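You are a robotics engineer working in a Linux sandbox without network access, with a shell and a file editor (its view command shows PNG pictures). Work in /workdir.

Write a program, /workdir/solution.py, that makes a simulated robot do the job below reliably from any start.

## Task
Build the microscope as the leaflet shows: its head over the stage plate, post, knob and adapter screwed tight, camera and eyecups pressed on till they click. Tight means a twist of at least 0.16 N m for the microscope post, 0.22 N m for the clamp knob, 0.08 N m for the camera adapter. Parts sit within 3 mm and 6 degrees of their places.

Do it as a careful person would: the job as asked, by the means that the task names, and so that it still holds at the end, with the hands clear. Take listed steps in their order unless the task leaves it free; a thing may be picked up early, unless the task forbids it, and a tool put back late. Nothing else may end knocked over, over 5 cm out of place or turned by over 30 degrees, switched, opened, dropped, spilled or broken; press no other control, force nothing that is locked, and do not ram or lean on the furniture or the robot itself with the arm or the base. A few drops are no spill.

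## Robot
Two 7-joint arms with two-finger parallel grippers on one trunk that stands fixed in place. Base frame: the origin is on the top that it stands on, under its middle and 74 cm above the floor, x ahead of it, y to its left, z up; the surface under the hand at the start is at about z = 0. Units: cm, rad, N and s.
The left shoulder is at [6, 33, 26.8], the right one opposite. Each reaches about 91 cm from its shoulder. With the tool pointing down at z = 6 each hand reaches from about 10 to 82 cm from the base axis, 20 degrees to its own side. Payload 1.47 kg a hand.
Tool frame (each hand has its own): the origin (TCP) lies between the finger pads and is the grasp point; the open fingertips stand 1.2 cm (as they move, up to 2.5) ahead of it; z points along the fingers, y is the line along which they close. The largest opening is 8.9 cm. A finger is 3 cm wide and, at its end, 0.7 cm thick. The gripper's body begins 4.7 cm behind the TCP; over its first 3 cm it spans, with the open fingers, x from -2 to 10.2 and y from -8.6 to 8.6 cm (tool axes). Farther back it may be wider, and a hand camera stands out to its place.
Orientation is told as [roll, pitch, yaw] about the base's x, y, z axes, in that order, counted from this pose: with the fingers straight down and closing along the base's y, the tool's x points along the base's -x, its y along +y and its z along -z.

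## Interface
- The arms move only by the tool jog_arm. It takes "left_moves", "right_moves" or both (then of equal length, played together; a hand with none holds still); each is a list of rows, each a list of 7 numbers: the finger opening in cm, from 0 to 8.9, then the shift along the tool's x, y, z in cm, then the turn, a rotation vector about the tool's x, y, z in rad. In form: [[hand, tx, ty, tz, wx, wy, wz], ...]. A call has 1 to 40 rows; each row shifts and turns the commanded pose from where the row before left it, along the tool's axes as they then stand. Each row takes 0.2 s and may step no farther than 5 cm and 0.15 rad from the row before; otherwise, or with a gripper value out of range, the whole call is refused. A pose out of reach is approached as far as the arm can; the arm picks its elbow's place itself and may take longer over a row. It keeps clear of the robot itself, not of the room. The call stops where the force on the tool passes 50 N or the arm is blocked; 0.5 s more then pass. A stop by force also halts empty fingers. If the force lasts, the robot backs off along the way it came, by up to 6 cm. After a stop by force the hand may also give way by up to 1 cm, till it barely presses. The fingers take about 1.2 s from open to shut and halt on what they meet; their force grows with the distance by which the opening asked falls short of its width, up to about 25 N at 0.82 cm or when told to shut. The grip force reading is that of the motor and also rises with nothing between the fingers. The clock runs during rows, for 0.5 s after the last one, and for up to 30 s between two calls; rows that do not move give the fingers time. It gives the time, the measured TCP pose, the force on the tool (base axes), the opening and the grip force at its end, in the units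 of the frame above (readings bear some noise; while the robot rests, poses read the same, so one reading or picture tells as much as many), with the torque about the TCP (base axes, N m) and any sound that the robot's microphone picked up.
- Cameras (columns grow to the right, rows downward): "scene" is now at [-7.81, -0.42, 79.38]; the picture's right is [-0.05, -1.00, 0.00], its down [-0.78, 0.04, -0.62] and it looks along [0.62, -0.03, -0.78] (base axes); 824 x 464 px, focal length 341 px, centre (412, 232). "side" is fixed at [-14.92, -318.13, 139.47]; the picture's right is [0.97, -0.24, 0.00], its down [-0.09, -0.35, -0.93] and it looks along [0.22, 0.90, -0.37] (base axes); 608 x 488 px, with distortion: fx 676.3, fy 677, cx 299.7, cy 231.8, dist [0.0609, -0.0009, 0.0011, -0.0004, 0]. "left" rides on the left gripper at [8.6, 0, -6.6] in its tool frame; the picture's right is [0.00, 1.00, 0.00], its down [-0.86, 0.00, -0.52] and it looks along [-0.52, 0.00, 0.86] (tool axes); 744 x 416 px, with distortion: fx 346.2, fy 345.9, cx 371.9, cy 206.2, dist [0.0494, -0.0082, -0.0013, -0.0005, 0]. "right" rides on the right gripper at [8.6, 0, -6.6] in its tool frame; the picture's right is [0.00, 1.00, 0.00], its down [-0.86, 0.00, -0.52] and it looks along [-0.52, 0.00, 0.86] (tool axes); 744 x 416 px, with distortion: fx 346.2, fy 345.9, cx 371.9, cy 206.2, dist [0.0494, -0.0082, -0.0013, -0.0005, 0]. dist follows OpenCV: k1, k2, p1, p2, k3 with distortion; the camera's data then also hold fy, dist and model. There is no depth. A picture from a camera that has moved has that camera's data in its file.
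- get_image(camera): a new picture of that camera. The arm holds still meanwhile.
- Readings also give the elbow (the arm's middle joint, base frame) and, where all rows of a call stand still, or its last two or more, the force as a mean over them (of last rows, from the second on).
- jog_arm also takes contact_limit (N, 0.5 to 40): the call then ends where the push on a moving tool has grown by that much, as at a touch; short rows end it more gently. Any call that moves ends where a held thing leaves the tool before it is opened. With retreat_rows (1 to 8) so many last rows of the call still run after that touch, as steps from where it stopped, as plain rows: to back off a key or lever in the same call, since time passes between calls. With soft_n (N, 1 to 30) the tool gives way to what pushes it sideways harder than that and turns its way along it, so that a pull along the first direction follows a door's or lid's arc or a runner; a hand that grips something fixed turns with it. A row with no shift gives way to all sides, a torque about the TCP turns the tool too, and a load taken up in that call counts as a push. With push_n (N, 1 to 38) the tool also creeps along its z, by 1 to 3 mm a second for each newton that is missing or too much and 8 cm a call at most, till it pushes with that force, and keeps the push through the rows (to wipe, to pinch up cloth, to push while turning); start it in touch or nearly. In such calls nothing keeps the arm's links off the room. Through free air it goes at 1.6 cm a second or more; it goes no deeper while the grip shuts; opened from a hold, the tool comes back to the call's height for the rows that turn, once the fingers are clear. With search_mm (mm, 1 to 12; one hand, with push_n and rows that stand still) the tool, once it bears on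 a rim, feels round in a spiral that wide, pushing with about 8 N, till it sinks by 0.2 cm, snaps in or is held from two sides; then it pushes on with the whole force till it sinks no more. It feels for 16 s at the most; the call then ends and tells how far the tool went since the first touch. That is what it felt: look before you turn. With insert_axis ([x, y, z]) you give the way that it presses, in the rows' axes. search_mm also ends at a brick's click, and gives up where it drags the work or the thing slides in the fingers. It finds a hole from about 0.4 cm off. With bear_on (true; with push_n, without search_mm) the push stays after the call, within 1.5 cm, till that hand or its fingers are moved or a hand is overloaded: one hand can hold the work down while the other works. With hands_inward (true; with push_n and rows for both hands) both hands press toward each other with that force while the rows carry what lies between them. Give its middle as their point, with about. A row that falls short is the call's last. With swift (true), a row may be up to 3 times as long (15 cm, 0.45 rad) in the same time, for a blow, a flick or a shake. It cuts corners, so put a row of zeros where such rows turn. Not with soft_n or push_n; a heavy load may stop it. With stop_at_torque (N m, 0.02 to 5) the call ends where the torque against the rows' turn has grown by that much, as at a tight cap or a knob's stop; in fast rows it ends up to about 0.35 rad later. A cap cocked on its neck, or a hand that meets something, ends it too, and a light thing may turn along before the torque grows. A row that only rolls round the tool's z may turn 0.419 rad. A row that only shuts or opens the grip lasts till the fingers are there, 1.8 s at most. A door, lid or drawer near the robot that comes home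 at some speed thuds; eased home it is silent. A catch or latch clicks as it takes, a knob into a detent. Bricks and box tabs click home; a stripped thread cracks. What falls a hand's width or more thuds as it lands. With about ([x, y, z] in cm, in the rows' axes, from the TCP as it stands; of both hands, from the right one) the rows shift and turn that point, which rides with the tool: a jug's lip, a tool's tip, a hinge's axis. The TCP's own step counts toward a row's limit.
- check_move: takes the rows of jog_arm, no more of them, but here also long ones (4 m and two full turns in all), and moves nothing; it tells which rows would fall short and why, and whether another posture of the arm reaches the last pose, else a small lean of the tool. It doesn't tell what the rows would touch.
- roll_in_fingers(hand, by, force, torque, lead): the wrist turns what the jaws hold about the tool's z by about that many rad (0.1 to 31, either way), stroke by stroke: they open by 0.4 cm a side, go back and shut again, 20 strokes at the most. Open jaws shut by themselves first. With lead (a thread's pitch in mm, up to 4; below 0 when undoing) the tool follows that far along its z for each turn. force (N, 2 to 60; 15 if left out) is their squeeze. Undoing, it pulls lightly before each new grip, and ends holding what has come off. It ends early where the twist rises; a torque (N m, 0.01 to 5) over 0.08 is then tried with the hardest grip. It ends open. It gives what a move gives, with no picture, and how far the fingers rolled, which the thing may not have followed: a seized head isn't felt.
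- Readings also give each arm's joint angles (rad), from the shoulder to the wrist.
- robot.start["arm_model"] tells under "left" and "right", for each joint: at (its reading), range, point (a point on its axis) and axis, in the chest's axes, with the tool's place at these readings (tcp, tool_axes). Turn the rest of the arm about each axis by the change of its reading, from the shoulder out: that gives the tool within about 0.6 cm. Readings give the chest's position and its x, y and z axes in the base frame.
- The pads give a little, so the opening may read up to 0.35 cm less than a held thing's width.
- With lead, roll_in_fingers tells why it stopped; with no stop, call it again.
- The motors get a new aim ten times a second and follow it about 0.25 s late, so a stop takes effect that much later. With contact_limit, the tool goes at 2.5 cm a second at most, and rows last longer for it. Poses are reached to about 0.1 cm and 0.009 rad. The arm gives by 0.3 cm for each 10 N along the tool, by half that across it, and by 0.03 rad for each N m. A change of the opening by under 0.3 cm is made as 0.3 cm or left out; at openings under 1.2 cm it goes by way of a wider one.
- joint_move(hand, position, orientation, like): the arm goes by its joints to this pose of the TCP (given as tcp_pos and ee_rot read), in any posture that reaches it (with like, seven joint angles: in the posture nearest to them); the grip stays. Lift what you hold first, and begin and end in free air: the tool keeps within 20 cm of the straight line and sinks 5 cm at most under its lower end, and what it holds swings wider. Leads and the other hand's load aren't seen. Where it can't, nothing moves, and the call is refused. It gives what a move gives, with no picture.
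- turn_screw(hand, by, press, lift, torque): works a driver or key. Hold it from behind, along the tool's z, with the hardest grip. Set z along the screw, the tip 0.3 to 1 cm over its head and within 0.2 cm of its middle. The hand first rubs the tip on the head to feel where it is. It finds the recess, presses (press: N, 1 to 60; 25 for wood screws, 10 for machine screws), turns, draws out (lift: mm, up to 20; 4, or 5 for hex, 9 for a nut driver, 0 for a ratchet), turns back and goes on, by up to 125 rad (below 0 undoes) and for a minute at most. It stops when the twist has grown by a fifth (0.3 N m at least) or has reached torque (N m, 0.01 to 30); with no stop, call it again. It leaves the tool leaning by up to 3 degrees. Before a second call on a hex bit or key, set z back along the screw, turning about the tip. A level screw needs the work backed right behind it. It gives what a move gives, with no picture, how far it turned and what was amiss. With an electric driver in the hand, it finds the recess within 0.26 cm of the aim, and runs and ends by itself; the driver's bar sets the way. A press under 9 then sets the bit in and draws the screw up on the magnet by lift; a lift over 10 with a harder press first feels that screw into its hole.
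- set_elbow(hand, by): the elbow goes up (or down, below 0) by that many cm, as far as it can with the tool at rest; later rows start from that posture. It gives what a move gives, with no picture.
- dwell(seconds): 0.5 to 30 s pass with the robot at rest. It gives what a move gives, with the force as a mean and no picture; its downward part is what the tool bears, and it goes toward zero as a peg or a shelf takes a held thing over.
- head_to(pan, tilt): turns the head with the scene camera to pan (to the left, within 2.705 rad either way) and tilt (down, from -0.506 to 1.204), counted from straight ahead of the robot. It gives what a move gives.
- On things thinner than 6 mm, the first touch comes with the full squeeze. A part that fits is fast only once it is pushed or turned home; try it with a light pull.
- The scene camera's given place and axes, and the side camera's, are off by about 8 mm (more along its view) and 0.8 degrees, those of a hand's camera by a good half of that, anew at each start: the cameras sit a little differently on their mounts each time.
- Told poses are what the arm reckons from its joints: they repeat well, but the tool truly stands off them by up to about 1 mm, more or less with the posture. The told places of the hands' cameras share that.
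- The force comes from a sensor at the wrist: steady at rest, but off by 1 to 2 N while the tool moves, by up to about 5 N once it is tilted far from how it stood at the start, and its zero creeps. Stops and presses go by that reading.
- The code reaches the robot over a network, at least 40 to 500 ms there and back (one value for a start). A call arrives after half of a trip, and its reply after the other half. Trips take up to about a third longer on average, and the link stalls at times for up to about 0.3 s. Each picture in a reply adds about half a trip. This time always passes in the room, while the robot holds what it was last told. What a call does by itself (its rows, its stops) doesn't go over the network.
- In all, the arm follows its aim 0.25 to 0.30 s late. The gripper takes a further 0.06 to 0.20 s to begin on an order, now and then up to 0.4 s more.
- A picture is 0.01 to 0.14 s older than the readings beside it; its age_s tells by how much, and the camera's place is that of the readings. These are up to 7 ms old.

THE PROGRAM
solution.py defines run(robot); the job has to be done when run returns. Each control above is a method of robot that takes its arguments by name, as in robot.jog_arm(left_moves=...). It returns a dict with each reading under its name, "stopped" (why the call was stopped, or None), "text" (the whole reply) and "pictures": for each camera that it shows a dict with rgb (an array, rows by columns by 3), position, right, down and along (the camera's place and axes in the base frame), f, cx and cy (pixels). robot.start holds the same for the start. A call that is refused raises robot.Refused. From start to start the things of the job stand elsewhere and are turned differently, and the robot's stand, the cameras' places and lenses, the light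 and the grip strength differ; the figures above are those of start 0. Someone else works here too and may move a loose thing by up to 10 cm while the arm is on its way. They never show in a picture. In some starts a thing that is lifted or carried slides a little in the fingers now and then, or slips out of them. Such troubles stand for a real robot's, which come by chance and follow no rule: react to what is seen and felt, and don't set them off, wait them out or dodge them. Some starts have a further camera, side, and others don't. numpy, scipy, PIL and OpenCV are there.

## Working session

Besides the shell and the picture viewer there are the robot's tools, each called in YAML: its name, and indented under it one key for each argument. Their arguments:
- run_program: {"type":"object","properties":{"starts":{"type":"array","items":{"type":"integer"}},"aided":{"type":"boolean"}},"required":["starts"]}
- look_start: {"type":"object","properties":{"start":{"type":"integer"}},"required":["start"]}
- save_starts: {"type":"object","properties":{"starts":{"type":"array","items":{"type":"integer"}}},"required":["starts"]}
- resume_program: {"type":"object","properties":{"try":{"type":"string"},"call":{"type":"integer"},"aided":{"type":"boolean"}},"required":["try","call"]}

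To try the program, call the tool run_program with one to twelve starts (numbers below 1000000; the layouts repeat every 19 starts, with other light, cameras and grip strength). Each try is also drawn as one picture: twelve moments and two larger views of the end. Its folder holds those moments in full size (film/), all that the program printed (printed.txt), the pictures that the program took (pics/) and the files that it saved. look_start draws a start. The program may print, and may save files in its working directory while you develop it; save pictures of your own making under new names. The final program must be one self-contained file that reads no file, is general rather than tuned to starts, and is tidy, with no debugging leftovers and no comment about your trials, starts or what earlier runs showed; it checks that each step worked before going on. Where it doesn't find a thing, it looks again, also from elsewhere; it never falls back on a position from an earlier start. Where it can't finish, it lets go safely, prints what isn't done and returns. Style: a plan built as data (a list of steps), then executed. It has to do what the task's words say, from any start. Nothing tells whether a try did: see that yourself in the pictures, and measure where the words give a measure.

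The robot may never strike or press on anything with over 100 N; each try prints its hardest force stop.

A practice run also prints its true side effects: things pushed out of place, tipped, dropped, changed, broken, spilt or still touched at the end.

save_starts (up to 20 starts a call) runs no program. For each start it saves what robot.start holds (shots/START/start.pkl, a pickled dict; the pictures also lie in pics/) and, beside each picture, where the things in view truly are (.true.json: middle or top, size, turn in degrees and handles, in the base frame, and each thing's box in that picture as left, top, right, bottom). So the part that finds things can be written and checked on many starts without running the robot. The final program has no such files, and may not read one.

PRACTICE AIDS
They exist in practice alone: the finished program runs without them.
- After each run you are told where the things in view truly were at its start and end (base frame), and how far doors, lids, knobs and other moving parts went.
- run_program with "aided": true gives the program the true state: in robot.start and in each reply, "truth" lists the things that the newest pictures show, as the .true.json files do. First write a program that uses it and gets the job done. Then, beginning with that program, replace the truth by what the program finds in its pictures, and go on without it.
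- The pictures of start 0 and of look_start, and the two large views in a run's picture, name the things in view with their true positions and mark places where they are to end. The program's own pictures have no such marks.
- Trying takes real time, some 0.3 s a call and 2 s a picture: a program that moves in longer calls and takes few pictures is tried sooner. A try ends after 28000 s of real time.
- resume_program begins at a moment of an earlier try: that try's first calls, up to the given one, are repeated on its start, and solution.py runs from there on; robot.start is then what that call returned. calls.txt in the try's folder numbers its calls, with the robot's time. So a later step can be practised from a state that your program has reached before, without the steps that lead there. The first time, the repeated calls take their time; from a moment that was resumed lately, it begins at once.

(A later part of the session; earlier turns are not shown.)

```bash
cd /workdir && cat src/f_survey.py src/g_grips.py src/h_plan.py
```

```text
# ---------------------------------------------------------------- finding things

MAT_COLOUR = np.array([0.425, 0.68, 0.535])


def white_of(views):
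    """How a camera reads white, judged by the green mat, since white itself may be overexposed."""
    rgb = np.vstack([view.raw[::2, ::2].reshape(-1, 3) for view in views]).astype(float)
    green = (rgb[:, 1] > 1.25 * rgb[:, 0]) & (rgb[:, 1] > 1.08 * rgb[:, 2]) & (rgb[:, 1] > 30)
    return np.percentile(rgb[green], 80, axis=0) / MAT_COLOUR if green.sum() > 200 else np.percentile(rgb, 90, axis=0)


def seek_base(views, low, high, cell):
    """The rough pose of the white base on its green mat, with a score."""
    pattern = [block('green', (-14, 14), (-16, 16), (0, MAT_TOP)), *(s.moved(pose(Z * MAT_TOP)) for s in MODELS['base'])]
    score, T = Chart(views, low, high, cell).seek(pattern, np.arange(-0.3, 0.31, 0.05), 1)[0]
    return score, shifted(T, Z * MAT_TOP)


def calibrate(hand, views, base):
    """Finds how the hand's camera really sits, and the base's pose, from views of the base."""
    hand.white = white_of(views)
    for view in views:
        view.set_white(hand.white)
    base = seek_base(views, base[:2, 3] - 20, base[:2, 3] + 20, 0.3)[1]
    prior = np.array([0.4, 0.4, 0.4, 0.01, 0.01, 0.01, 1, 1, 0.05, 1e-3, 1e-3, 0.03])
    values, strength = np.zeros(12), 0.0
    for reach in (14, 9, 5, 3, 2):
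        outlines = outlines_of(views, MODELS['base'], nudged(base, values[6:]))
        for outline in outlines:
            outline.search(nudged(base, values[6:]), reach)

        def slips(trial):
            return [o.slip(nudged(base, trial[6:]), nudged(o.view.told, trial[:6])) for o in outlines]

        values = settle(outlines, slips, max(0.7, reach / 2), prior / 2, values)
        strength = support(outlines, slips(values))
        hand.mount = nudged(np.eye(4), values[:6])
        for view in views:
            view.set_mount(hand.mount)
    return nudged(base, values[6:]), strength


def resting(kind, axes):
    """The pose at the origin in which a model that is turned by `axes` stands on z = 0."""
    points = hull_points(kind) @ np.transpose(axes)
    return pose(-np.r_[(points.min(0) + points.max(0))[:2] / 2, points[:, 2].min()], axes)


def usual_rests(kind):
    """How a part lies when it is laid out."""
    if kind == 'lamp':
        return [resting(kind, spin(X * s * PI / 2 - s * X * 0.04)) for s in (-1, 1)]
    if kind == 'post':
        return [shifted(resting(kind, spin(Y * PI / 2)), Z * 0.45)]
    return [resting(kind, np.eye(3))]


def staging_rests(kind):
    """How a part may be put down for a new grip."""
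    return usual_rests(kind) if kind == 'lamp' else [resting(kind, np.eye(3))]


def all_rests(kind):
    """How a part may lie, also after a fall."""
    if kind == 'lamp':
        return usual_rests(kind)
    turns = [0 * X, Y * PI / 2] + ([] if kind in ('sleeve', 'stage plate', 'post', 'eyecup') else [Y * PI])
    turns += [] if kind in ROUND else [-Y * PI / 2, X * PI / 2, -X * PI / 2]
    return [resting(kind, spin(turn)) for turn in turns] + usual_rests(kind) * (kind == 'post')


def freedom_on_ground(kind, T, shift, lift, tilt, turn):
    """The motions of a part at rest that a fit may use, as columns in the part's own axes."""
    back, middle = T[:3, :3].T, Thing(kind, np.eye(4)).middle()
    columns = [np.r_[back @ v, 0, 0, 0] for v in (X * shift, Y * shift, Z * lift)]
    for v in (X * tilt, Y * tilt, Z * turn):
        about = back @ v * ((1, 1, 0) if kind in ROUND else 1)
        columns.append(np.r_[np.cross(middle, about), about])
    return np.transpose(columns)


def fit_on_ground(bench, views, kind, T, others, reaches=(6, 3, 2), shift=0.6):
    """Fits a part that rests near pose T; it may lean where the ground under it isn't level."""
    points = apply(T, hull_points(kind))
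    heights = bench.ground(points[:, :2] + np.array([(0.6, 0.6), (-0.6, -0.6)])[:, None]).mean(0)
    starts, lift, tilt = [T], 0.15, 0.04
    if np.ptp(heights):
        lift, tilt, middle = 0.5, 0.3, pose(points.mean(0))
        uphill = unit(np.r_[(heights - heights.mean()) @ points[:, :2], 0])
        for lean in (0.15, 0.3) if np.ptp(points[:, :2], axis=0).max() < 7 else ():
            leaning = middle @ turned(np.cross(uphill, Z) * lean) @ inverse(middle) @ T
            corners = apply(leaning, hull_points(kind))
            starts.append(shifted(leaning, Z * (bench.ground(corners[:, :2]) - corners[:, 2]).max()))
    return max((fit(views, MODELS[kind], start, freedom_on_ground(kind, start, shift, lift, tilt, 0.2), others, reaches)
                for start in starts), key=lambda f: f[1])


def overlap(a, b):
    """How deep two things reach into each other, their hollows counted as filled."""
    return max(-clearance([s.filled() for s in two.solids()], carried(model_balls(one.kind), one.T[None]),
                          model_balls(one.kind)[:, 3])[0] for one, two in ((a, b), (b, a)))


def hidden_share(view, thing, others=()):
    """How much of a thing lies outside a view or behind the fingers or other solids."""
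    points = apply(thing.T, hull_points(thing.kind)[::5])
    depth = first_hit([*view.screens, *others], view.eye, unit(points - view.eye))[0]
    return np.mean(~view.inside(view.project(points), 10) | (depth < np.linalg.norm(points - view.eye, axis=1) - 0.5))


def best_views(views, thing, others, count=3):
    """The views that show a thing nearest and most fully."""
    return sorted(views, key=lambda view: np.linalg.norm(thing.middle() - view.eye)
                  * (1 + 4 * hidden_share(view, thing, others)))[:count]


def seek_part(bench, chart, kind, rests, known, count=4):
    """How well a part is seen at its likeliest place that no known thing takes up, and its fitted pose there."""
    found = []
    for rest in rests:
        solids = [s.moved(rest) for s in MODELS[kind]]
        upright = kind in ROUND and abs(rest[2, 2]) > 0.9
        for score, T in chart.seek(solids, [0.0] if upright else np.arange(36) * PI / 18, 3 * count):
            if all(overlap(Thing(kind, T @ rest), other) < 0.8 for other in known):
                found.append((score, T @ rest))
    others, fitted = [s for thing in known for s in thing.solids()], []
    for score, T in sorted(found, key=lambda f: -f[0])[:count]:
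        views = best_views(chart.views, Thing(kind, T), others)
        T, strength = fit_on_ground(bench, views, kind, T, others)
        fitted.append((strength * max(score, 0) ** 0.5 * (1.15 if T[2, 2] > 0.8 else 1), strength, T))
    return max(fitted, key=lambda f: f[0], default=(0, 0.0, bench.one('mat').T @ pose((0, -40, 0))))[1:]


def find_leaflet(views, mat):
    """How well the easel is seen at its likeliest place behind the mat, and its pose there."""
    chart = Chart(views, (5, -55), (mat[0, 3] - 5, 50), 0.6)
    behind = chart.grid[..., 0] < mat[0, 3] - 23.5
    fits = [fit(views, MODELS['leaflet'], T, freedom_on_ground('leaflet', T, 3, 0.01, 0.001, 0.1), (), (20, 10, 5, 2))
            for _, T in chart.seek(MODELS['leaflet'], np.arange(-0.5, 0.51, 0.035), 4, 3, behind)]
    return max(fits, key=lambda f: f[1])[::-1]

# ---------------------------------------------------------------- grips

SPREADS = (1.4, 0.8)
APPROACH = 7.0
LIFT = 5.0
REGRIP_COST = 2.5
GIVE = {'eyecup': 1.7}


@dataclass(frozen=True, eq=False)
class Grip:
    """The tool's pose in a part's frame, the part's width there, and how little the grip is liked.

    `roll` is the turn about the part's own axis that the closing fingers will take out.
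    """
    T: np.ndarray
    width: float
    cost: float
    roll: float = 0.0

    @property
    def held(self):
        return turned(-Z * self.roll) @ self.T

    @property
    def axial(self):
        return self.T[2, 2] < -0.999


def pinch(width, lean, corner, x, z, cost=0.0, frame=np.eye(4)):
    """The two grips, camera ahead and behind, whose fingers lean from the z axis of a frame in the part by `lean`.

    They close along the frame's y. The point of the fingertips' edge that is `corner` off its middle (above 0: the
    upper side) lies at x and z.
    """
    T = frame @ pose((x, 0, z), spin(Y * lean) @ TOOL_DOWN) @ pose((-corner, 0, -fingertip(width)))
    return [Grip(T @ turned(Z * flip), width, cost) for flip in (0, PI)]


def round_grips(width, tip, low, leans, liked=0.0):
    """Grips on a round part from straight above, tips at height `tip`, and leaning, their low corner at `low`."""
    return [pinch(width, 0, 0, 0, tip, liked)[0],
            *(grip for lean in leans for grip in pinch(width, lean, -1.5, max(0.25, 1.4 - 1.7 * lean), low, 0.3 + lean))]


def lamp_grips():
    """From above on the head and slanted on the foot, for the socket; the others free a lamp from a tight place."""
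    grips = pinch(1.8, 0, 0, 1.9, 5.2, 1.0)
    for side in (turned(Z * PI / 2), turned(-Z * PI / 2)):
        for lean, z in ((0.5, 2.5), (0.65, 2.8), (0.8, 3.1), (0.95, 3.3)):
            grips += pinch(1.17, lean, 1.5, -0.42, z, 1.5 * abs(lean - 0.8), side)
        for x, shallow in ((-0.42, 1.0), (-0.15, 2.0), (0.18, 4.0)):
            for lean, corner, z, cost in ((1.0, 1.5, 1.6, 1), (1.3, 1.5, 3.3, 0), (1.3, 1.5, 1.8, 1), (PI / 2, 0, 2.1, 0),
                                          (PI / 2, 0, 3.3, 0.5), (PI / 2, 0, 0.3, 1), (1.85, -1.5, 0.6, 0),
                                          (1.85, -1.5, 1.9, 0.5), (2.2, -1.5, 0.9, 0.5), (2.2, -1.5, 2.2, 1)):
                grips += pinch(1.17, lean, corner, x, z, shallow + cost, side)
        for roll in (-0.35, 0.35):
            for lean, corner, z in ((1.3, 1.5, 3.3), (PI / 2, 0, 1.7), (1.85, -1.5, 0.6)):
                grips += [Grip(turned(Z * roll) @ grip.T, 1.5, 4.0, roll) for grip in pinch(1.5, lean, corner, -0.42, z, 0, side)]
        for lean, corner, z in ((1.2, 1.5, 7.0), (PI / 2, 0, 6.0), (1.95, -1.5, 5.0)):
            grips += pinch(3.35, lean, corner, -0.45, z, 4.0, pose(X * 1.42) @ side)
    along_head = unit((0.63, 0, -0.77))
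    for up in (Y, -Y):
        head = pose((1.61, 0, 6.66), np.c_[np.cross(along_head, up), along_head, up])
        for outward in (0, 0.7):
            for z, cost in ((-0.55, 3.0), (-0.3, 5.0)):
                grips += pinch(2.58, 0, 0, outward * up[1], z, cost, head)
    return grips


def focus_arm_grips():
    """Across the focus knobs, from the collar to the block's front, across the block's top, and across the collar."""
    grips = pinch(3.8, 0, 0, 3.25, 5.05, 3.0)
    for lean in (0, -0.3, 0.3, -0.6, 0.6):
        sin, cos, cost = math.sin(lean), math.cos(lean), 2 * abs(lean)
        grips += pinch(7.26, lean, 0, 3.25 - 1.5 * sin, 3.3 - 1.5 * cos, cost)
        grips += pinch(6.82, lean, 0, -1.3 * sin, 4.3 - 1.3 * cos, 1.0 + cost, pose(X * 1.45, spin(Z * PI / 2)))
    return grips + pinch(3.94, 0, 0, -0.3, 3.0, 3.0) + pinch(3.94, -0.5, 0, 0.1, 3.3, 3.0)


GRIPS = {
    'stage plate': [pinch(5.8, 0, 0, 0, 0.38)[0], *pinch(5.8, 0.2, -1.5, 1.2, 0.12, 2.0)],
    'lamp': lamp_grips(),
    'post': [pinch(2.49, 0, 0, 0, 13.6)[0],
             *(grip for lean in (0.75, 0.9, 1.05, 1.2) for deep, cost in ((1.4, 0), (1.05, 1.0))
               for grip in pinch(2.49, lean, 1.5, -deep, 10.5, cost + abs(lean - 0.9)))],
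    'sleeve': [pinch(3.34, 0, 0, 0, 8.0, 1.0)[0],
               *(grip for lean in (0.65, 0.8, 1.0, 1.2)
                 for grip in pinch(3.34, lean, 0, -1.3 * math.sin(lean), 8.6 - 1.3 * math.cos(lean), lean))],
    'focus arm': focus_arm_grips(),
    'knob': round_grips(3.56, 0.4, 0.15, (0.25, 0.5, 0.8)),
    'head': [grip for lean in (0, -0.25, -0.5) for grip in pinch(5.8, lean, 0, -0.6, 5.4, 2 * abs(lean))],
    'adapter': round_grips(3.4, 0.6, 0.3, (0.25, 0.5, 0.8)),
    'camera': round_grips(3.94, 0.7, 0.4, (0.25, 0.5, 0.8)),
    'eyepiece': round_grips(3.08, 2.1, 2.0, (0.5, 0.65, 0.8, 0.95, 1.1), 1.0),
    'eyecup': round_grips(3.44, 0.2, 0.15, (0.5, 0.65, 0.8, 0.95, 1.1), 1.0),
}


def alike(kind, T):
    """The poses in which a part looks the same as at T."""
    return np.array([T @ turned(Z * yaw) for yaw in (np.arange(24) * PI / 12 if kind in ROUND else [0.0])])


def backed(tools, distance):
    return tools @ pose((0, 0, -distance))


@dataclass
class Access:
    """For each of several tool poses: its cost, the opening to come and go with, and the postures short of it."""
    cost: np.ndarray
    opening: np.ndarray
    open_joints: np.ndarray
    shut_joints: np.ndarray


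def access(bench, hands, tools, width, lead, but):
    """How each hand gets at tool poses: with open fingers along the tool, and with a part along the vector `lead`."""
    def least_room(poses, opening):
        return bench.gripper_room(np.concatenate(poses), opening, but).reshape(len(poses), -1).min(0)

    openings = np.minimum(width + np.array(SPREADS), WIDE_OPEN)
    index = np.flatnonzero(tools[:, 2, 2] < 0.1)
    index = index[least_room([tools[index]], width) > -0.06] if len(index) else index
    opening = np.zeros(len(tools))
    results = [Access(np.full(len(tools), np.inf), opening, *np.zeros((2, len(tools), 7))) for _ in hands]
    if len(index):
        near = tools[index]
        opened = np.array([least_room([backed(near, d) for d in (0, 1, 2.2, 4, APPROACH)], o) for o in openings])
        shut = least_room([shifted(near, s * lead) for s in np.linspace(0, 1, 3 + int(np.linalg.norm(lead) / 2.5))], width)
        ends = np.minimum(least_room([backed(near, APPROACH)], openings[0]), least_room([shifted(near, lead)], width))
        squeeze = np.where(opened > 0.03, 1.5 * ramp(opened, 0.8, 0.03) + np.array([[0], [0.7]]), np.inf)
        tight = squeeze.min(0) + 2 * ramp(shut, 0.1, -0.06) + ramp(ends, 2, 0.7)
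        opening[index] = openings[squeeze.argmin(0)]
        free = np.isfinite(tight) & (shut > -0.06) & (ends > 0.7)
        index, tight = index[free], tight[free]
    for hand, result in zip(hands, results) if len(index) else ():
        joints, cost = bench.postures(hand, tools[index])
        result.open_joints[index], open_cost = bench.postures(hand, backed(tools[index], APPROACH), joints)
        result.shut_joints[index], shut_cost = bench.postures(hand, shifted(tools[index], lead), joints)
        result.cost[index] = tight + np.max([cost, open_cost, shut_cost], 0)
    return results


def grip_costs(bench, kind, poses, lead, grips, but):
    """The cost of holding a part at each of the poses, as an array over grips, hands and poses."""
    variants = np.concatenate([alike(kind, T) for T in poses])
    costs, widths = np.zeros((len(grips), 2, len(poses))), np.array([grip.width for grip in grips])
    for width in np.unique(widths):
        same = np.flatnonzero(widths == width)
        results = access(bench, bench.hands, np.concatenate([variants @ grips[i].T for i in same]), width, lead, but)
        for h, result in enumerate(results):
            costs[same, h] = result.cost.reshape(len(same), len(poses), -1).min(-1)
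    return costs + np.array([grip.cost / 2 for grip in grips])[:, None, None]


def free_poses(bench, thing, spot_count=12):
    """Poses on level ground, with room around them, at which a part can be put down; and how cramped each is."""
    kind, mat, base = thing.kind, bench.one('mat'), bench.one('base')
    solids = bench.solids([thing, mat, base]) + base.solids()[1:]
    spots = apply(mat.T, [(x, y, 0) for x in np.arange(-16.5, 13, 1.5) for y in np.arange(-45, 46, 1.5)])[:, :2]
    around = spots[:, None] + 2.9 * np.array([(1, 1), (1, -1), (-1, 1), (-1, -1)])
    spots = np.c_[spots, bench.ground(spots)][np.ptp(bench.ground(around), axis=1) == 0]
    room = clearance(solids, (spots + 0.3 * Z)[:, None], np.zeros(1), 9.0)
    worth, poses = np.where(room > 3, room - 0.08 * np.linalg.norm(spots[:, :2] - (50, 0), axis=1), -np.inf), []
    while spot_count and np.isfinite(worth).any():
        spot, spot_count = spots[worth.argmax()], spot_count - 1
        worth[np.linalg.norm(spots - spot, axis=1) < 6] = -np.inf
        poses += [pose(spot) @ turned(Z * yaw) @ rest for rest in staging_rests(kind)
                  for yaw in ([0.0] if kind in ROUND and abs(rest[2, 2]) > 0.9 else np.arange(12) * PI / 6)]
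    poses = np.reshape([T for T in poses if kind in ROUND or T[2, :3] @ thing.T[2, :3] > -0.5], (-1, 4, 4))
    balls = model_balls(kind)
    footprints = carried(balls, poses)[..., :2]
    heights = np.concatenate([bench.ground(footprints + 0.9 * np.array(d)) for d in ((1, 1), (-1, -1))], 1)
    room = clearance(solids, carried(balls, poses), balls[:, 3], 5.0)
    fits = (np.ptp(heights, axis=1) == 0) & (room > 0.9)
    return poses[fits], 2 * ramp(room[fits], 5, 0.9)


@dataclass
class Leg:
    """A leg of a part's way: the hand and grip that take it, and the pose that it is brought to, in a seat or free."""
    cost: float
    thing: Thing
    hand: Hand = None
    grip: Grip = None
    T: np.ndarray = None
    in_seat: bool = False


def way_out(thing):
    """The straight way on which a part is lifted from where it is."""
    return thing.T[:3, 2] * (thing.sunk + 1.5) if thing.sunk else LIFT * Z


def taking_costs(bench, thing, but=()):
    grips = GRIPS[thing.kind]
    failures = np.array([[thing.failed.count((hand, grip)) for hand in bench.hands] for grip in grips])
    return grip_costs(bench, thing.kind, [thing.T], way_out(thing), grips, [thing, *but])[..., 0] + failures ** 2


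def best_leg(bench, thing, costs, poses, seat_count):
    """The leg of least cost, from an array over grips, hands and poses; the first poses are those in the seat."""
    grip, hand, index = np.unravel_index(costs.argmin(), costs.shape)
    return Leg(costs.min(), thing, bench.hands[hand], GRIPS[thing.kind][grip], poses[index], index < seat_count)


def leg_to_a_stop(bench, thing, leaving=None, seat_stops=()):
    """The first leg of the best way on which a part is put down for new grips.

    `leaving` holds the cost of each grip and hand at the seat; without it, the way ends at the first stop.
    """
    grips, taking = GRIPS[thing.kind], taking_costs(bench, thing)
    poses, cramped = free_poses(bench, thing)
    poses, cramped = [*seat_stops, *poses], np.r_[np.ones(len(seat_stops)), cramped] + REGRIP_COST
    if not np.isfinite(taking).any() or not poses:
        return Leg(np.inf, thing)
    liked = [i for i, grip in enumerate(grips) if leaving is not None and grip.cost <= 1 and grip.T[2, 2] < -0.5]
    used = sorted({*np.argsort(taking.min(1))[:5], *liked})
    there = np.full((*taking.shape, len(poses)), np.inf)
    there[used] = grip_costs(bench, thing.kind, poses, LIFT * Z, [grips[i] for i in used], [thing])
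    onward, exits = there + cramped, leaving
    for _ in range(0 if leaving is None else 3):
        onward = there + cramped + (there + exits[..., None]).min((0, 1))
        exits = np.minimum(leaving, onward.min(-1))
    return best_leg(bench, thing, taking[..., None] + onward, poses, len(seat_stops))


def leg_to_hold(bench, things, axial):
    """The best hand and grip for holding one of the things where it is."""
    legs = []
    for thing in things:
        costs = taking_costs(bench, thing)
        costs[[axial and not grip.axial for grip in GRIPS[thing.kind]]] = np.inf
        legs.append(best_leg(bench, thing, costs[..., None], [thing.T], 1))
    return min(legs, key=lambda leg: leg.cost)


def leg_to_make_room(bench, things):
    """The best leg that moves aside a loose part which hinders the fingers at the things; its cost is net of the gain."""
    hindered = min(20.0, *(taking_costs(bench, thing).min() for thing in things))
    legs = [Leg(np.inf, things[0])]
    for thing in things if hindered > 5 else ():
        for other in bench.loose():
            if other is not thing and np.linalg.norm(other.middle() - thing.middle()) < 17:
                gain = hindered - taking_costs(bench, thing, [other]).min()
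                if gain > 3:
                    legs.append(leg_to_a_stop(bench, other))
                    legs[-1].cost -= gain + REGRIP_COST
    return min(legs, key=lambda leg: leg.cost)


def next_leg(bench, things, goal, lead, axial):
    """The next leg in bringing one of the things to a seat; with `axial`, the last grip must lie along its axis."""
    kind = things[0].kind
    leaving = grip_costs(bench, kind, [goal], lead, GRIPS[kind], things)[..., 0]
    leaving[[axial and not grip.axial for grip in GRIPS[kind]]] = np.inf
    legs = [best_leg(bench, thing, (taking_costs(bench, thing) + leaving)[..., None], [goal], 1) for thing in things]
    if min(leg.cost for leg in legs) > 7:
        clearing = leg_to_make_room(bench, things)
        if clearing.cost < 0:
            return clearing
        seat_stops = [goal @ turned(Z * k * PI / 2) for k in (1, 2, 3) if kind == 'lamp']
        legs += [leg_to_a_stop(bench, thing, leaving, seat_stops) for thing in things]
    return min(legs, key=lambda leg: leg.cost)
# ---------------------------------------------------------------- the plan


@dataclass(frozen=True, eq=False)
class Step:
    """A part goes to the pose `seat` in the frame of its host, the last `depth` cm of the way along its own axis.

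    It is set in, screwed tight or pressed till it clicks; a thread or a catch first stops it `catch` cm short.
    """
    name: str
    kind: str
    host: str
    seat: np.ndarray
    depth: float
    join: str = 'set'
    catch: float = 0.0
    pitch: float = 0.0
    torque: float = 0.0

    @property
    def lead(self):
        """How far over its seat the part is brought, so that it stays clear even if it has slid in the fingers."""
        return self.depth + 4.0


@dataclass(frozen=True, eq=False)
class Swing:
    """A built part is swung about its upright axis until its point `mark` is over the base's middle line.

    It is led by one of the `handles`; the screw of the step `clamp` is slackened meanwhile.
    """
    name: str
    part: str
    mark: tuple
    handles: tuple
    clamp: Step = None


SIDES = (('left', 1), ('right', -1))
CLAMP = Step('clamp knob', 'knob', 'post', pose((0, 0, 17.0)), 1.05, 'screw', 0.75, 0.125, 0.22)
PLAN = [
    Step('stage plate', 'stage plate', 'base', pose((STAGE_X, 0, BASE_TOP)), 0.3),
    *(Step(f'{side} lamp', 'lamp', 'base', pose((STAGE_X, s * SOCKET_Y, BASE_TOP), spin(-s * Z * PI / 2)), 1.4)
      for side, s in SIDES),
    Step('post', 'post', 'base', pose((STUD_X, 0, BASE_TOP)), 1.15, 'screw', 0.45, 0.15, 0.16),
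    Step('sleeve', 'sleeve', 'post', pose(), 18.05),
    Step('focus arm', 'focus arm', 'post', pose((0, 0, 11.0)), 7.05),
    CLAMP,
    Swing('focus arm over the stage', 'focus arm', (8.42, 0, 0), ('focus arm',), CLAMP),
    Step('head', 'head', 'focus arm', pose((8.42, 0, -2.2)), 4.0),
    Step('camera adapter', 'adapter', 'head', pose((0, 0, 8.8)), 0.8, 'screw', 0.25, 0.125, 0.08),
    Step('camera', 'camera', 'camera adapter', pose((0, 0, 3.0)), 0.78, 'click', 0.2),
    *(Step(f'{side} eyepiece', 'eyepiece', 'head', BRIDGE @ pose((0, s * TUBE_Y, TUBE_END - 1.8)), 1.8)
      for side, s in SIDES),
    Swing('head straight', 'head', (9.2, 0, 13.2), ('left eyepiece', 'right eyepiece')),
    *(Step(f'{side} eyecup', 'eyecup', f'{side} eyepiece', pose((0, 0, 4.37)), 0.63, 'click', 0.22) for side, s in SIDES),
    Swing('head straight at the end', 'head', (9.2, 0, 13.2), ('left eyecup', 'right eyecup')),
]
```

```bash
cd /workdir && cat src/i_lookout.py
```

```text
# ---------------------------------------------------------------- looking

SEEKING_ORDER = ('head', 'focus arm', 'sleeve', 'post', 'camera', 'knob', 'stage plate', 'eyepiece', 'eyepiece',
                 'adapter', 'lamp', 'lamp', 'eyecup', 'eyecup')
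SEEN, WELL_SEEN = 0.2, 0.32
# How far a built part, with all on it, may have moved since it was seen: along and about its own axes.
PLAY = {'base': (0.3, 0.3, 0.08, 0.005, 0.005, 0.03), 'focus arm': (0.06, 0.06, 0.04, 0.012, 0.012, 0.04),
        'head': (0.08, 0.08, 0.04, 0.012, 0.012, 0.08)}
# How a held part may have moved between the fingers, in the tool's axes.
SMALL_SLIDES = [np.eye(4), *(slide for s in (-1, 1) for slide in (pose(s * 0.7 * X), pose(s * 0.7 * Z), turned(s * 0.15 * Y)))]
LARGE_SLIDES = [*(pose((0.7 * x, 0, 0.7 * z)) for x in range(-3, 4) for z in range(5)),
                *(turned(s * angle * Y) for s in (-1, 1) for angle in (0.3, 0.45, 0.6, 0.8))]
# Each station of a sweep: x and y of its target on the mat, and the camera's distance, heading and dip.
FIRST_SWEEP = ((0, 24, 38, PI / 2, 1.3), (-12, 24, 36, PI, 1.2), (0, 26, 38, -PI / 2, 1.3), (10, 22, 34, 0, 1.15))
SECOND_SWEEP = ((-18, 8, 34, PI, 1.3), (-12, 32, 28, 2.4, 1.2), (8, 36, 28, 0.8, 1.2), (12, 10, 28, 0, 1.3))


class Lookout:
    """Takes the hand cameras to where they see well, and keeps the bench's poses up to date."""

    def __init__(self, bench):
        self.bench = bench

    def look_along(self, hand, target, distance, heading, dip):
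        """A view from about the given direction, or None."""
        changes = [(turn, -rise) for turn in (0, 0.3, -0.3, 0.6, -0.6) for rise in (0, 0.1, 0.2)]
        tools = [vantage(target, distance, heading + turn, dip + sink) for turn, sink in changes]
        index = self.bench.go_to_any(hand, tools, np.abs(changes) @ (6, 10))
        return None if index is None else hand.look()

    def look_at(self, hand, thing, earlier=(), distance=18.0):
        """A view of a thing from a free side, unlike the sides that the `earlier` eyes see it from."""
        middle, others = thing.middle(), self.bench.solids([thing])
        points = apply(thing.T, hull_points(thing.kind)[::9])
        distance += 0.5 * np.linalg.norm(np.ptp(points, axis=0))
        tools = [vantage(middle, distance + farther, heading, dip) for farther in (0, 7)
                 for heading in np.arange(12) * PI / 6 for dip in (0.6, 0.8, 1.0, 1.25)]
        costs = []
        for tool in tools:
            eye = (tool @ CAMERA_MOUNT)[:3, 3]
            hidden = first_hit(others, eye, unit(points - eye))[0] < np.linalg.norm(points - eye, axis=1) - 0.5
            alike_view = sum(ramp(angle_between(eye - middle, other - middle), 0.9, 0.2) for other in earlier)
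            costs.append(8 * hidden.mean() + 4 * alike_view + 0.2 * np.linalg.norm(eye - middle))
        if self.bench.go_to_any(hand, tools, np.array(costs)) is None:
            raise NoWay(f'the {hand.side} hand finds no view of the {thing.kind}')
        return hand.look()

    def look_twice(self, hand, thing):
        first = self.look_at(hand, thing)
        return [first, self.look_at(hand, thing, [first.eye])]

    def look_around(self, hand, target, distance):
        """Views of a place from above, from three sides."""
        self.bench.give_way_to(hand)
        views = [self.look_along(hand, target, distance, heading * hand.outward, 1.3) for heading in (-PI / 2, PI, PI / 2)]
        return [view for view in views if view]

    def sweep(self, hand, stations=FIRST_SWEEP):
        """Views of the hand's half of the bench."""
        side, mat = hand.outward, self.bench.one('mat').T
        views = [self.look_along(hand, apply(mat, (x, side * y + 2, 0)), distance, side * heading, dip)
                 for x, y, distance, heading, dip in stations]
        return [view for view in views if view]

    def sweep_all(self, first, stations):
        views = []
        for hand in (first, self.bench.other(first)):
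            self.bench.give_way_to(hand)
            views += self.sweep(hand, stations)
        return views

    def assume_base(self, base, berth=6.0):
        """Lays the bench out around the base; the parts, and the easel give or take `berth`, are not yet seen."""
        bench = self.bench
        base = pose((*base[:2, 3], MAT_TOP), spin(Z * yaw_of(base)))
        mat = shifted(base, -Z * MAT_TOP)
        bench.set_room(pose(mat[:3, 3]))
        bench.built['base'] = Thing('base', base, True)
        bench.things = [Thing('mat', mat), bench.built['base']]
        bench.unseen = [block('white', (-27, 24), (-42, 48), (0, 13), T=pose(mat[:3, 3])),
                        *(s.moved(pose((x, y, 0))) for x in (17.5, mat[0, 3] - 25) for y in (-berth, berth) for s in MODELS['leaflet'])]

    def seek_base_from_above(self, picture):
        scene = View(picture)
        scene.set_white(white_of([scene]))
        self.assume_base(pose(seek_base([scene], (25, -45), (80, 45), 0.5)[1][:3, 3]))

    def park_both(self):
        """Takes the hands up and aside; for an arm that stands within the easel's berth, the berth is narrowed."""
        bench, base = self.bench, self.bench.one('base').T
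        for hand in bench.hands:
            for berth in (6, 4, 2, 0):
                self.assume_base(base, berth)
                with suppress(NoWay):
                    bench.park(hand)
                    break
        self.assume_base(base)

    def calibrate_on_base(self, hand):
        """Views of the base on which the hand's camera has been calibrated, and the base's pose in them."""
        bench = self.bench
        for distance in (28, 34, 25):
            base = bench.one('base').T
            views = self.look_around(hand, apply(base, 1.3 * Z), distance)
            base, strength = calibrate(hand, views, base) if len(views) > 1 else (base, 0.0)
            note('calibrated', hand.side, len(views), base[:2, 3], yaw_of(base), strength)
            if strength > 0.4:
                return views, base
            hand.mount = np.eye(4)
            bench.park(hand)
            self.seek_base_from_above(hand.call('get_image', camera='scene')['pictures']['scene'])
        raise Trouble('the base is not to be seen')

    def find_things(self, views):
        """The things that the views show, and whether all of them are seen well enough."""
        bench, mat = self.bench, self.bench.one('mat').T
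        chart = Chart(views, mat[:2, 3] + (-30, -42), mat[:2, 3] + (25, 50), 0.25, bench.ground)
        found = [find_leaflet(views, mat)]
        known = [bench.one('base'), Thing('fixtures', mat), Thing('leaflet', found[0][1])]
        for kind in SEEKING_ORDER:
            found.append(seek_part(bench, chart, kind, usual_rests(kind), known))
            if found[-1][0] < SEEN:
                found[-1] = seek_part(bench, chart, kind, all_rests(kind), known)
            known.append(Thing(kind, found[-1][1]))
            note('found', kind, known[-1].T[:3, 3], found[-1][0])
        return known[1:], min(strength for strength, _ in found) >= SEEN

    def survey(self, picture):
        """Finds the base, calibrates both hand cameras on it, and finds the leaflet and the parts."""
        bench, views, bases = self.bench, [], []
        self.seek_base_from_above(picture)
        self.park_both()
        for hand in bench.hands:
            base_views, base = self.calibrate_on_base(hand)
            bases.append(base)
            hand.bias = (bases[0] - base)[:3, 3]
            self.assume_base(bases[0])
            views += base_views + self.sweep(hand)
        things, sure = self.find_things(views)
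        if not sure:
            things, _ = self.find_things(views + self.sweep_all(hand, SECOND_SWEEP))
        bench.things, bench.unseen = bench.things + things, []

    def refit(self, thing, views):
        """Corrects a part's pose by close views; returns how well it is seen."""
        others = self.bench.solids([thing])
        if thing.sunk:
            freedom = freedom_on_ground(thing.kind, thing.T, 0.3, *((0.08, 0.005, 0.005) if thing.built else (0.5, 0.1, 0.1)))
            T, strength = fit(views, MODELS[thing.kind], thing.T, freedom, others, (8, 4, 2))
        else:
            T, strength = fit_on_ground(self.bench, views, thing.kind, thing.T, others, (8, 4, 2), 0.4)
        note('refit', thing.kind, (T - thing.T)[:3, 3], 'up', T[2, :3], strength)
        if strength >= SEEN:
            thing.T = T
        return strength

    def is_gone(self, thing, view):
        """Whether a view that should show a part shows that it is no longer in its place."""
        others = self.bench.solids([thing])
        if hidden_share(view, thing, others) > 0.6:
            return False
        shifts = thing.T[:3, :3].T @ swing(Z, thing.middle() - view.eye) * (0.3, 0.3, 0.03)
        T, strength = fit([view], MODELS[thing.kind], thing.T, np.vstack([shifts, np.zeros((3, 3))]), others)
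        note('there', thing.kind, (T - thing.T)[:3, 3], strength)
        return strength < 0.15 or gap(T, thing.T)[0] > 0.45

    def seek_near(self, thing, views, reach, rests, middle=None):
        """How well a part is seen at its likeliest place within `reach` of where it was, and its pose there."""
        bench, middle = self.bench, thing.middle()[:2] if middle is None else middle
        known = [other for other in bench.things if other is not thing and other.kind != 'mat']
        strength, T = seek_part(bench, Chart(views, middle - reach, middle + reach, 0.25, bench.ground), thing.kind, rests, known, 6)
        note('seek', thing.kind, None if T is None else T[:3, 2:].T, strength)
        return strength, T

    def find_again(self, thing, hand):
        """Looks for a part that has moved or fallen: first around where it was, then over the whole bench."""
        bench, rests = self.bench, all_rests(thing.kind)
        target = np.r_[thing.middle()[:2], 1.0]
        thing.T, thing.sunk = pose(target * (1, 1, 0)) @ rests[0], 0.0
        bench.unseen = [block('white', (-14, 14), (-14, 14), (0, 12), T=pose(target))]
        try:
            views = self.look_around(hand, target, 34)
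            strength, T = self.seek_near(thing, views, 17, rests) if views else (0.0, None)
            for stations, enough in ((FIRST_SWEEP, WELL_SEEN), (SECOND_SWEEP, SEEN)):
                if strength < enough:
                    views += self.sweep_all(hand, stations)
                    strength, T = self.seek_near(thing, views, 48, rests, bench.one('mat').T[:2, 3])
        finally:
            bench.unseen = []
        if strength < SEEN:
            raise Trouble(f'the {thing.kind} is not to be found')
        thing.T = T

    def examine(self, hand, thing):
        """Finds a loose part's exact pose from two close views, and returns them."""
        for _ in range(2):
            self.bench.give_way_to(hand)
            views = self.look_twice(hand, thing)
            strength = self.refit(thing, views)
            if strength < 0.45 and not thing.sunk:
                other_strength, T = self.seek_near(thing, views, 13, all_rests(thing.kind))
                if other_strength > max(strength + 0.05, SEEN):
                    thing.T = T
                    strength = self.refit(thing, views)
            if strength >= SEEN:
                return views
            self.find_again(thing, hand)
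        raise Trouble(f'the {thing.kind} is not seen clearly')

    def refit_microscope(self, views, place):
        """Corrects the poses of all that is built, as they show around a place; returns how well they are seen."""
        bench = self.bench
        names = [name for name in PLAY if name in bench.built]
        groups, play = [bench.riders(name) for name in names], np.array([PLAY[name] for name in names])
        groups = [[thing for thing in group if thing not in upper] for group, upper in zip(groups, [*groups[1:], []])]
        frames = [pose(place), *(group[0].T for group in groups[1:])]
        bodies = [([s.moved(inverse(frame)) for thing in group for s in thing.solids()], bench.solids(group))
                  for frame, group in zip(frames, groups)]

        def poses(values):
            chain, move = [], np.eye(4)
            for frame, change in zip(frames, values.reshape(-1, 6) * play):
                chain.append(move @ nudged(frame, change))
                move = chain[-1] @ inverse(frame)
            return chain

        values, strength = fit_linked(views, bodies, poses, play.size, (14, 8, 4, 2))
        note('microscope', values.reshape(-1, 6) * play * (1, 1, 1, 57.3, 57.3, 57.3), strength)
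        if strength >= SEEN:
            found = poses(values)
            level = pose(found[0][:3, 3], spin(Z * yaw_of(found[0]))) @ inverse(found[0])
            for group, frame, T in zip(groups, frames, found):
                for thing in group:
                    thing.T = level @ T @ inverse(frame) @ thing.T
        return strength

    def review(self, hand, thing):
        """Views of a part on the microscope, by which all that is built has been placed anew, even if it was moved."""
        bench, base = self.bench, self.bench.built['base'].T
        views = self.look_twice(hand, thing)
        if self.refit_microscope(views, thing.middle()) < WELL_SEEN:
            views += self.look_around(hand, base[:3, 3], 42)
            found = seek_base(views, base[:2, 3] - 25, base[:2, 3] + 25, 0.3)[1]
            for rider in bench.riders('base'):
                rider.T = found @ inverse(base) @ rider.T
            self.refit_microscope(views, found[:3, 3])
        return views

    def sight_seat(self, step, view, held):
        """The pose of a seat as one close view shows it: by the built solids around its mouth, then by its host alone."""
        bench, seat = self.bench, self.bench.seat_of(step)
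        T = mouth = pose(apply(seat, step.depth * Z))
        for things, slack in ((list(bench.built.values()), 0.3), ([bench.built[step.host]], 0.1)):
            solids = [s.moved(inverse(mouth)) for thing in things for s in thing.solids() if s.distance(mouth[:3, 3]) < 10]
            others, freedom = [*bench.solids(things), *held.solids()], np.diag([slack, slack, 0.08, 0, 0, 0])[:, :3]
            found, strength = fit([view], solids, T, freedom, others, (8, 4, 2) if slack > 0.1 else (3, 2))
            if strength < WELL_SEEN and slack > 0.1:
                found, strength = max((fit([view], solids, shifted(T, 0.5 * np.array(by)), freedom, others, (8, 4, 2))
                                       for by in (0 * X, X, -X, Y, -Y)), key=lambda f: f[1])
            note('sight', (found - mouth)[:3, 3], strength)
            T = found if strength >= SEEN else T
        return T @ inverse(mouth) @ seat

    def refit_load(self, hand, view):
        """Corrects how the held part sits between the fingers, where it may have slid or tipped; False if it isn't seen.

        One view tells distance poorly, so a small change along the line of sight is not believed.
        """
        thing, grip = hand.load, hand.grip
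        if thing.kind in GIVE:
            return True
        at, axes = grip[:3, 3], grip[:3, :3].T
        shifts = [np.r_[axis * size, 0, 0, 0] for axis, size in zip(axes, (0.3, 0.05, 0.3))]
        turns = [np.r_[np.cross(at, axis), axis] * size for axis, size in zip(axes, (0.01, 0.06, 0.01))]
        was, freedom = view.tool @ inverse(grip), np.transpose(shifts + turns)
        T, strength = fit([view], MODELS[thing.kind], was, freedom, (), (4, 3, 2))
        for slides in (SMALL_SLIDES, LARGE_SLIDES):
            fits = [fit([view], MODELS[thing.kind], view.tool @ slide @ inverse(grip), freedom, (), (12, 6, 3, 2)) for slide in slides]
            note('load fits', strength, np.sort([f[1] for f in fits])[::-1][:5])
            T, strength = max([(T, strength), *(f for f in fits if f[1] > max(strength + 0.1, 0.27))], key=lambda f: f[1])
            if strength >= WELL_SEEN:
                break
        moved, sight = apply(T, at) - apply(was, at), unit(apply(was, at) - view.eye)
        T = shifted(T, -sight * (moved @ sight) * ramp(np.linalg.norm(moved), 0.45, 0.25))
        note('load', thing.kind, (inverse(view.tool) @ T @ grip)[:3, 3], spin_vector((inverse(view.tool) @ T @ grip)[:3, :3]), 'sight', moved @ sight, strength)
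        if strength >= SEEN:
            hand.grip = inverse(T) @ view.tool
        return strength >= SEEN

    def seat_error(self, step, thing, views):
        """Fits a part at its seat; returns how well it is seen there, and its shift and turn from the seat."""
        bench = self.bench
        seat, others = bench.seat_of(step), bench.solids([thing])
        T, strength = fit(views, MODELS[thing.kind], seat, freedom_on_ground(thing.kind, seat, 0.3, 0.3, 0.05, 0.1), others)
        error = inverse(seat) @ T
        note('seated', step.name, error[:3, 3], spin_vector(error[:3, :3]) * 57.3, strength)
        return strength, error[:3, 3], spin_vector(error[:3, :3])
```

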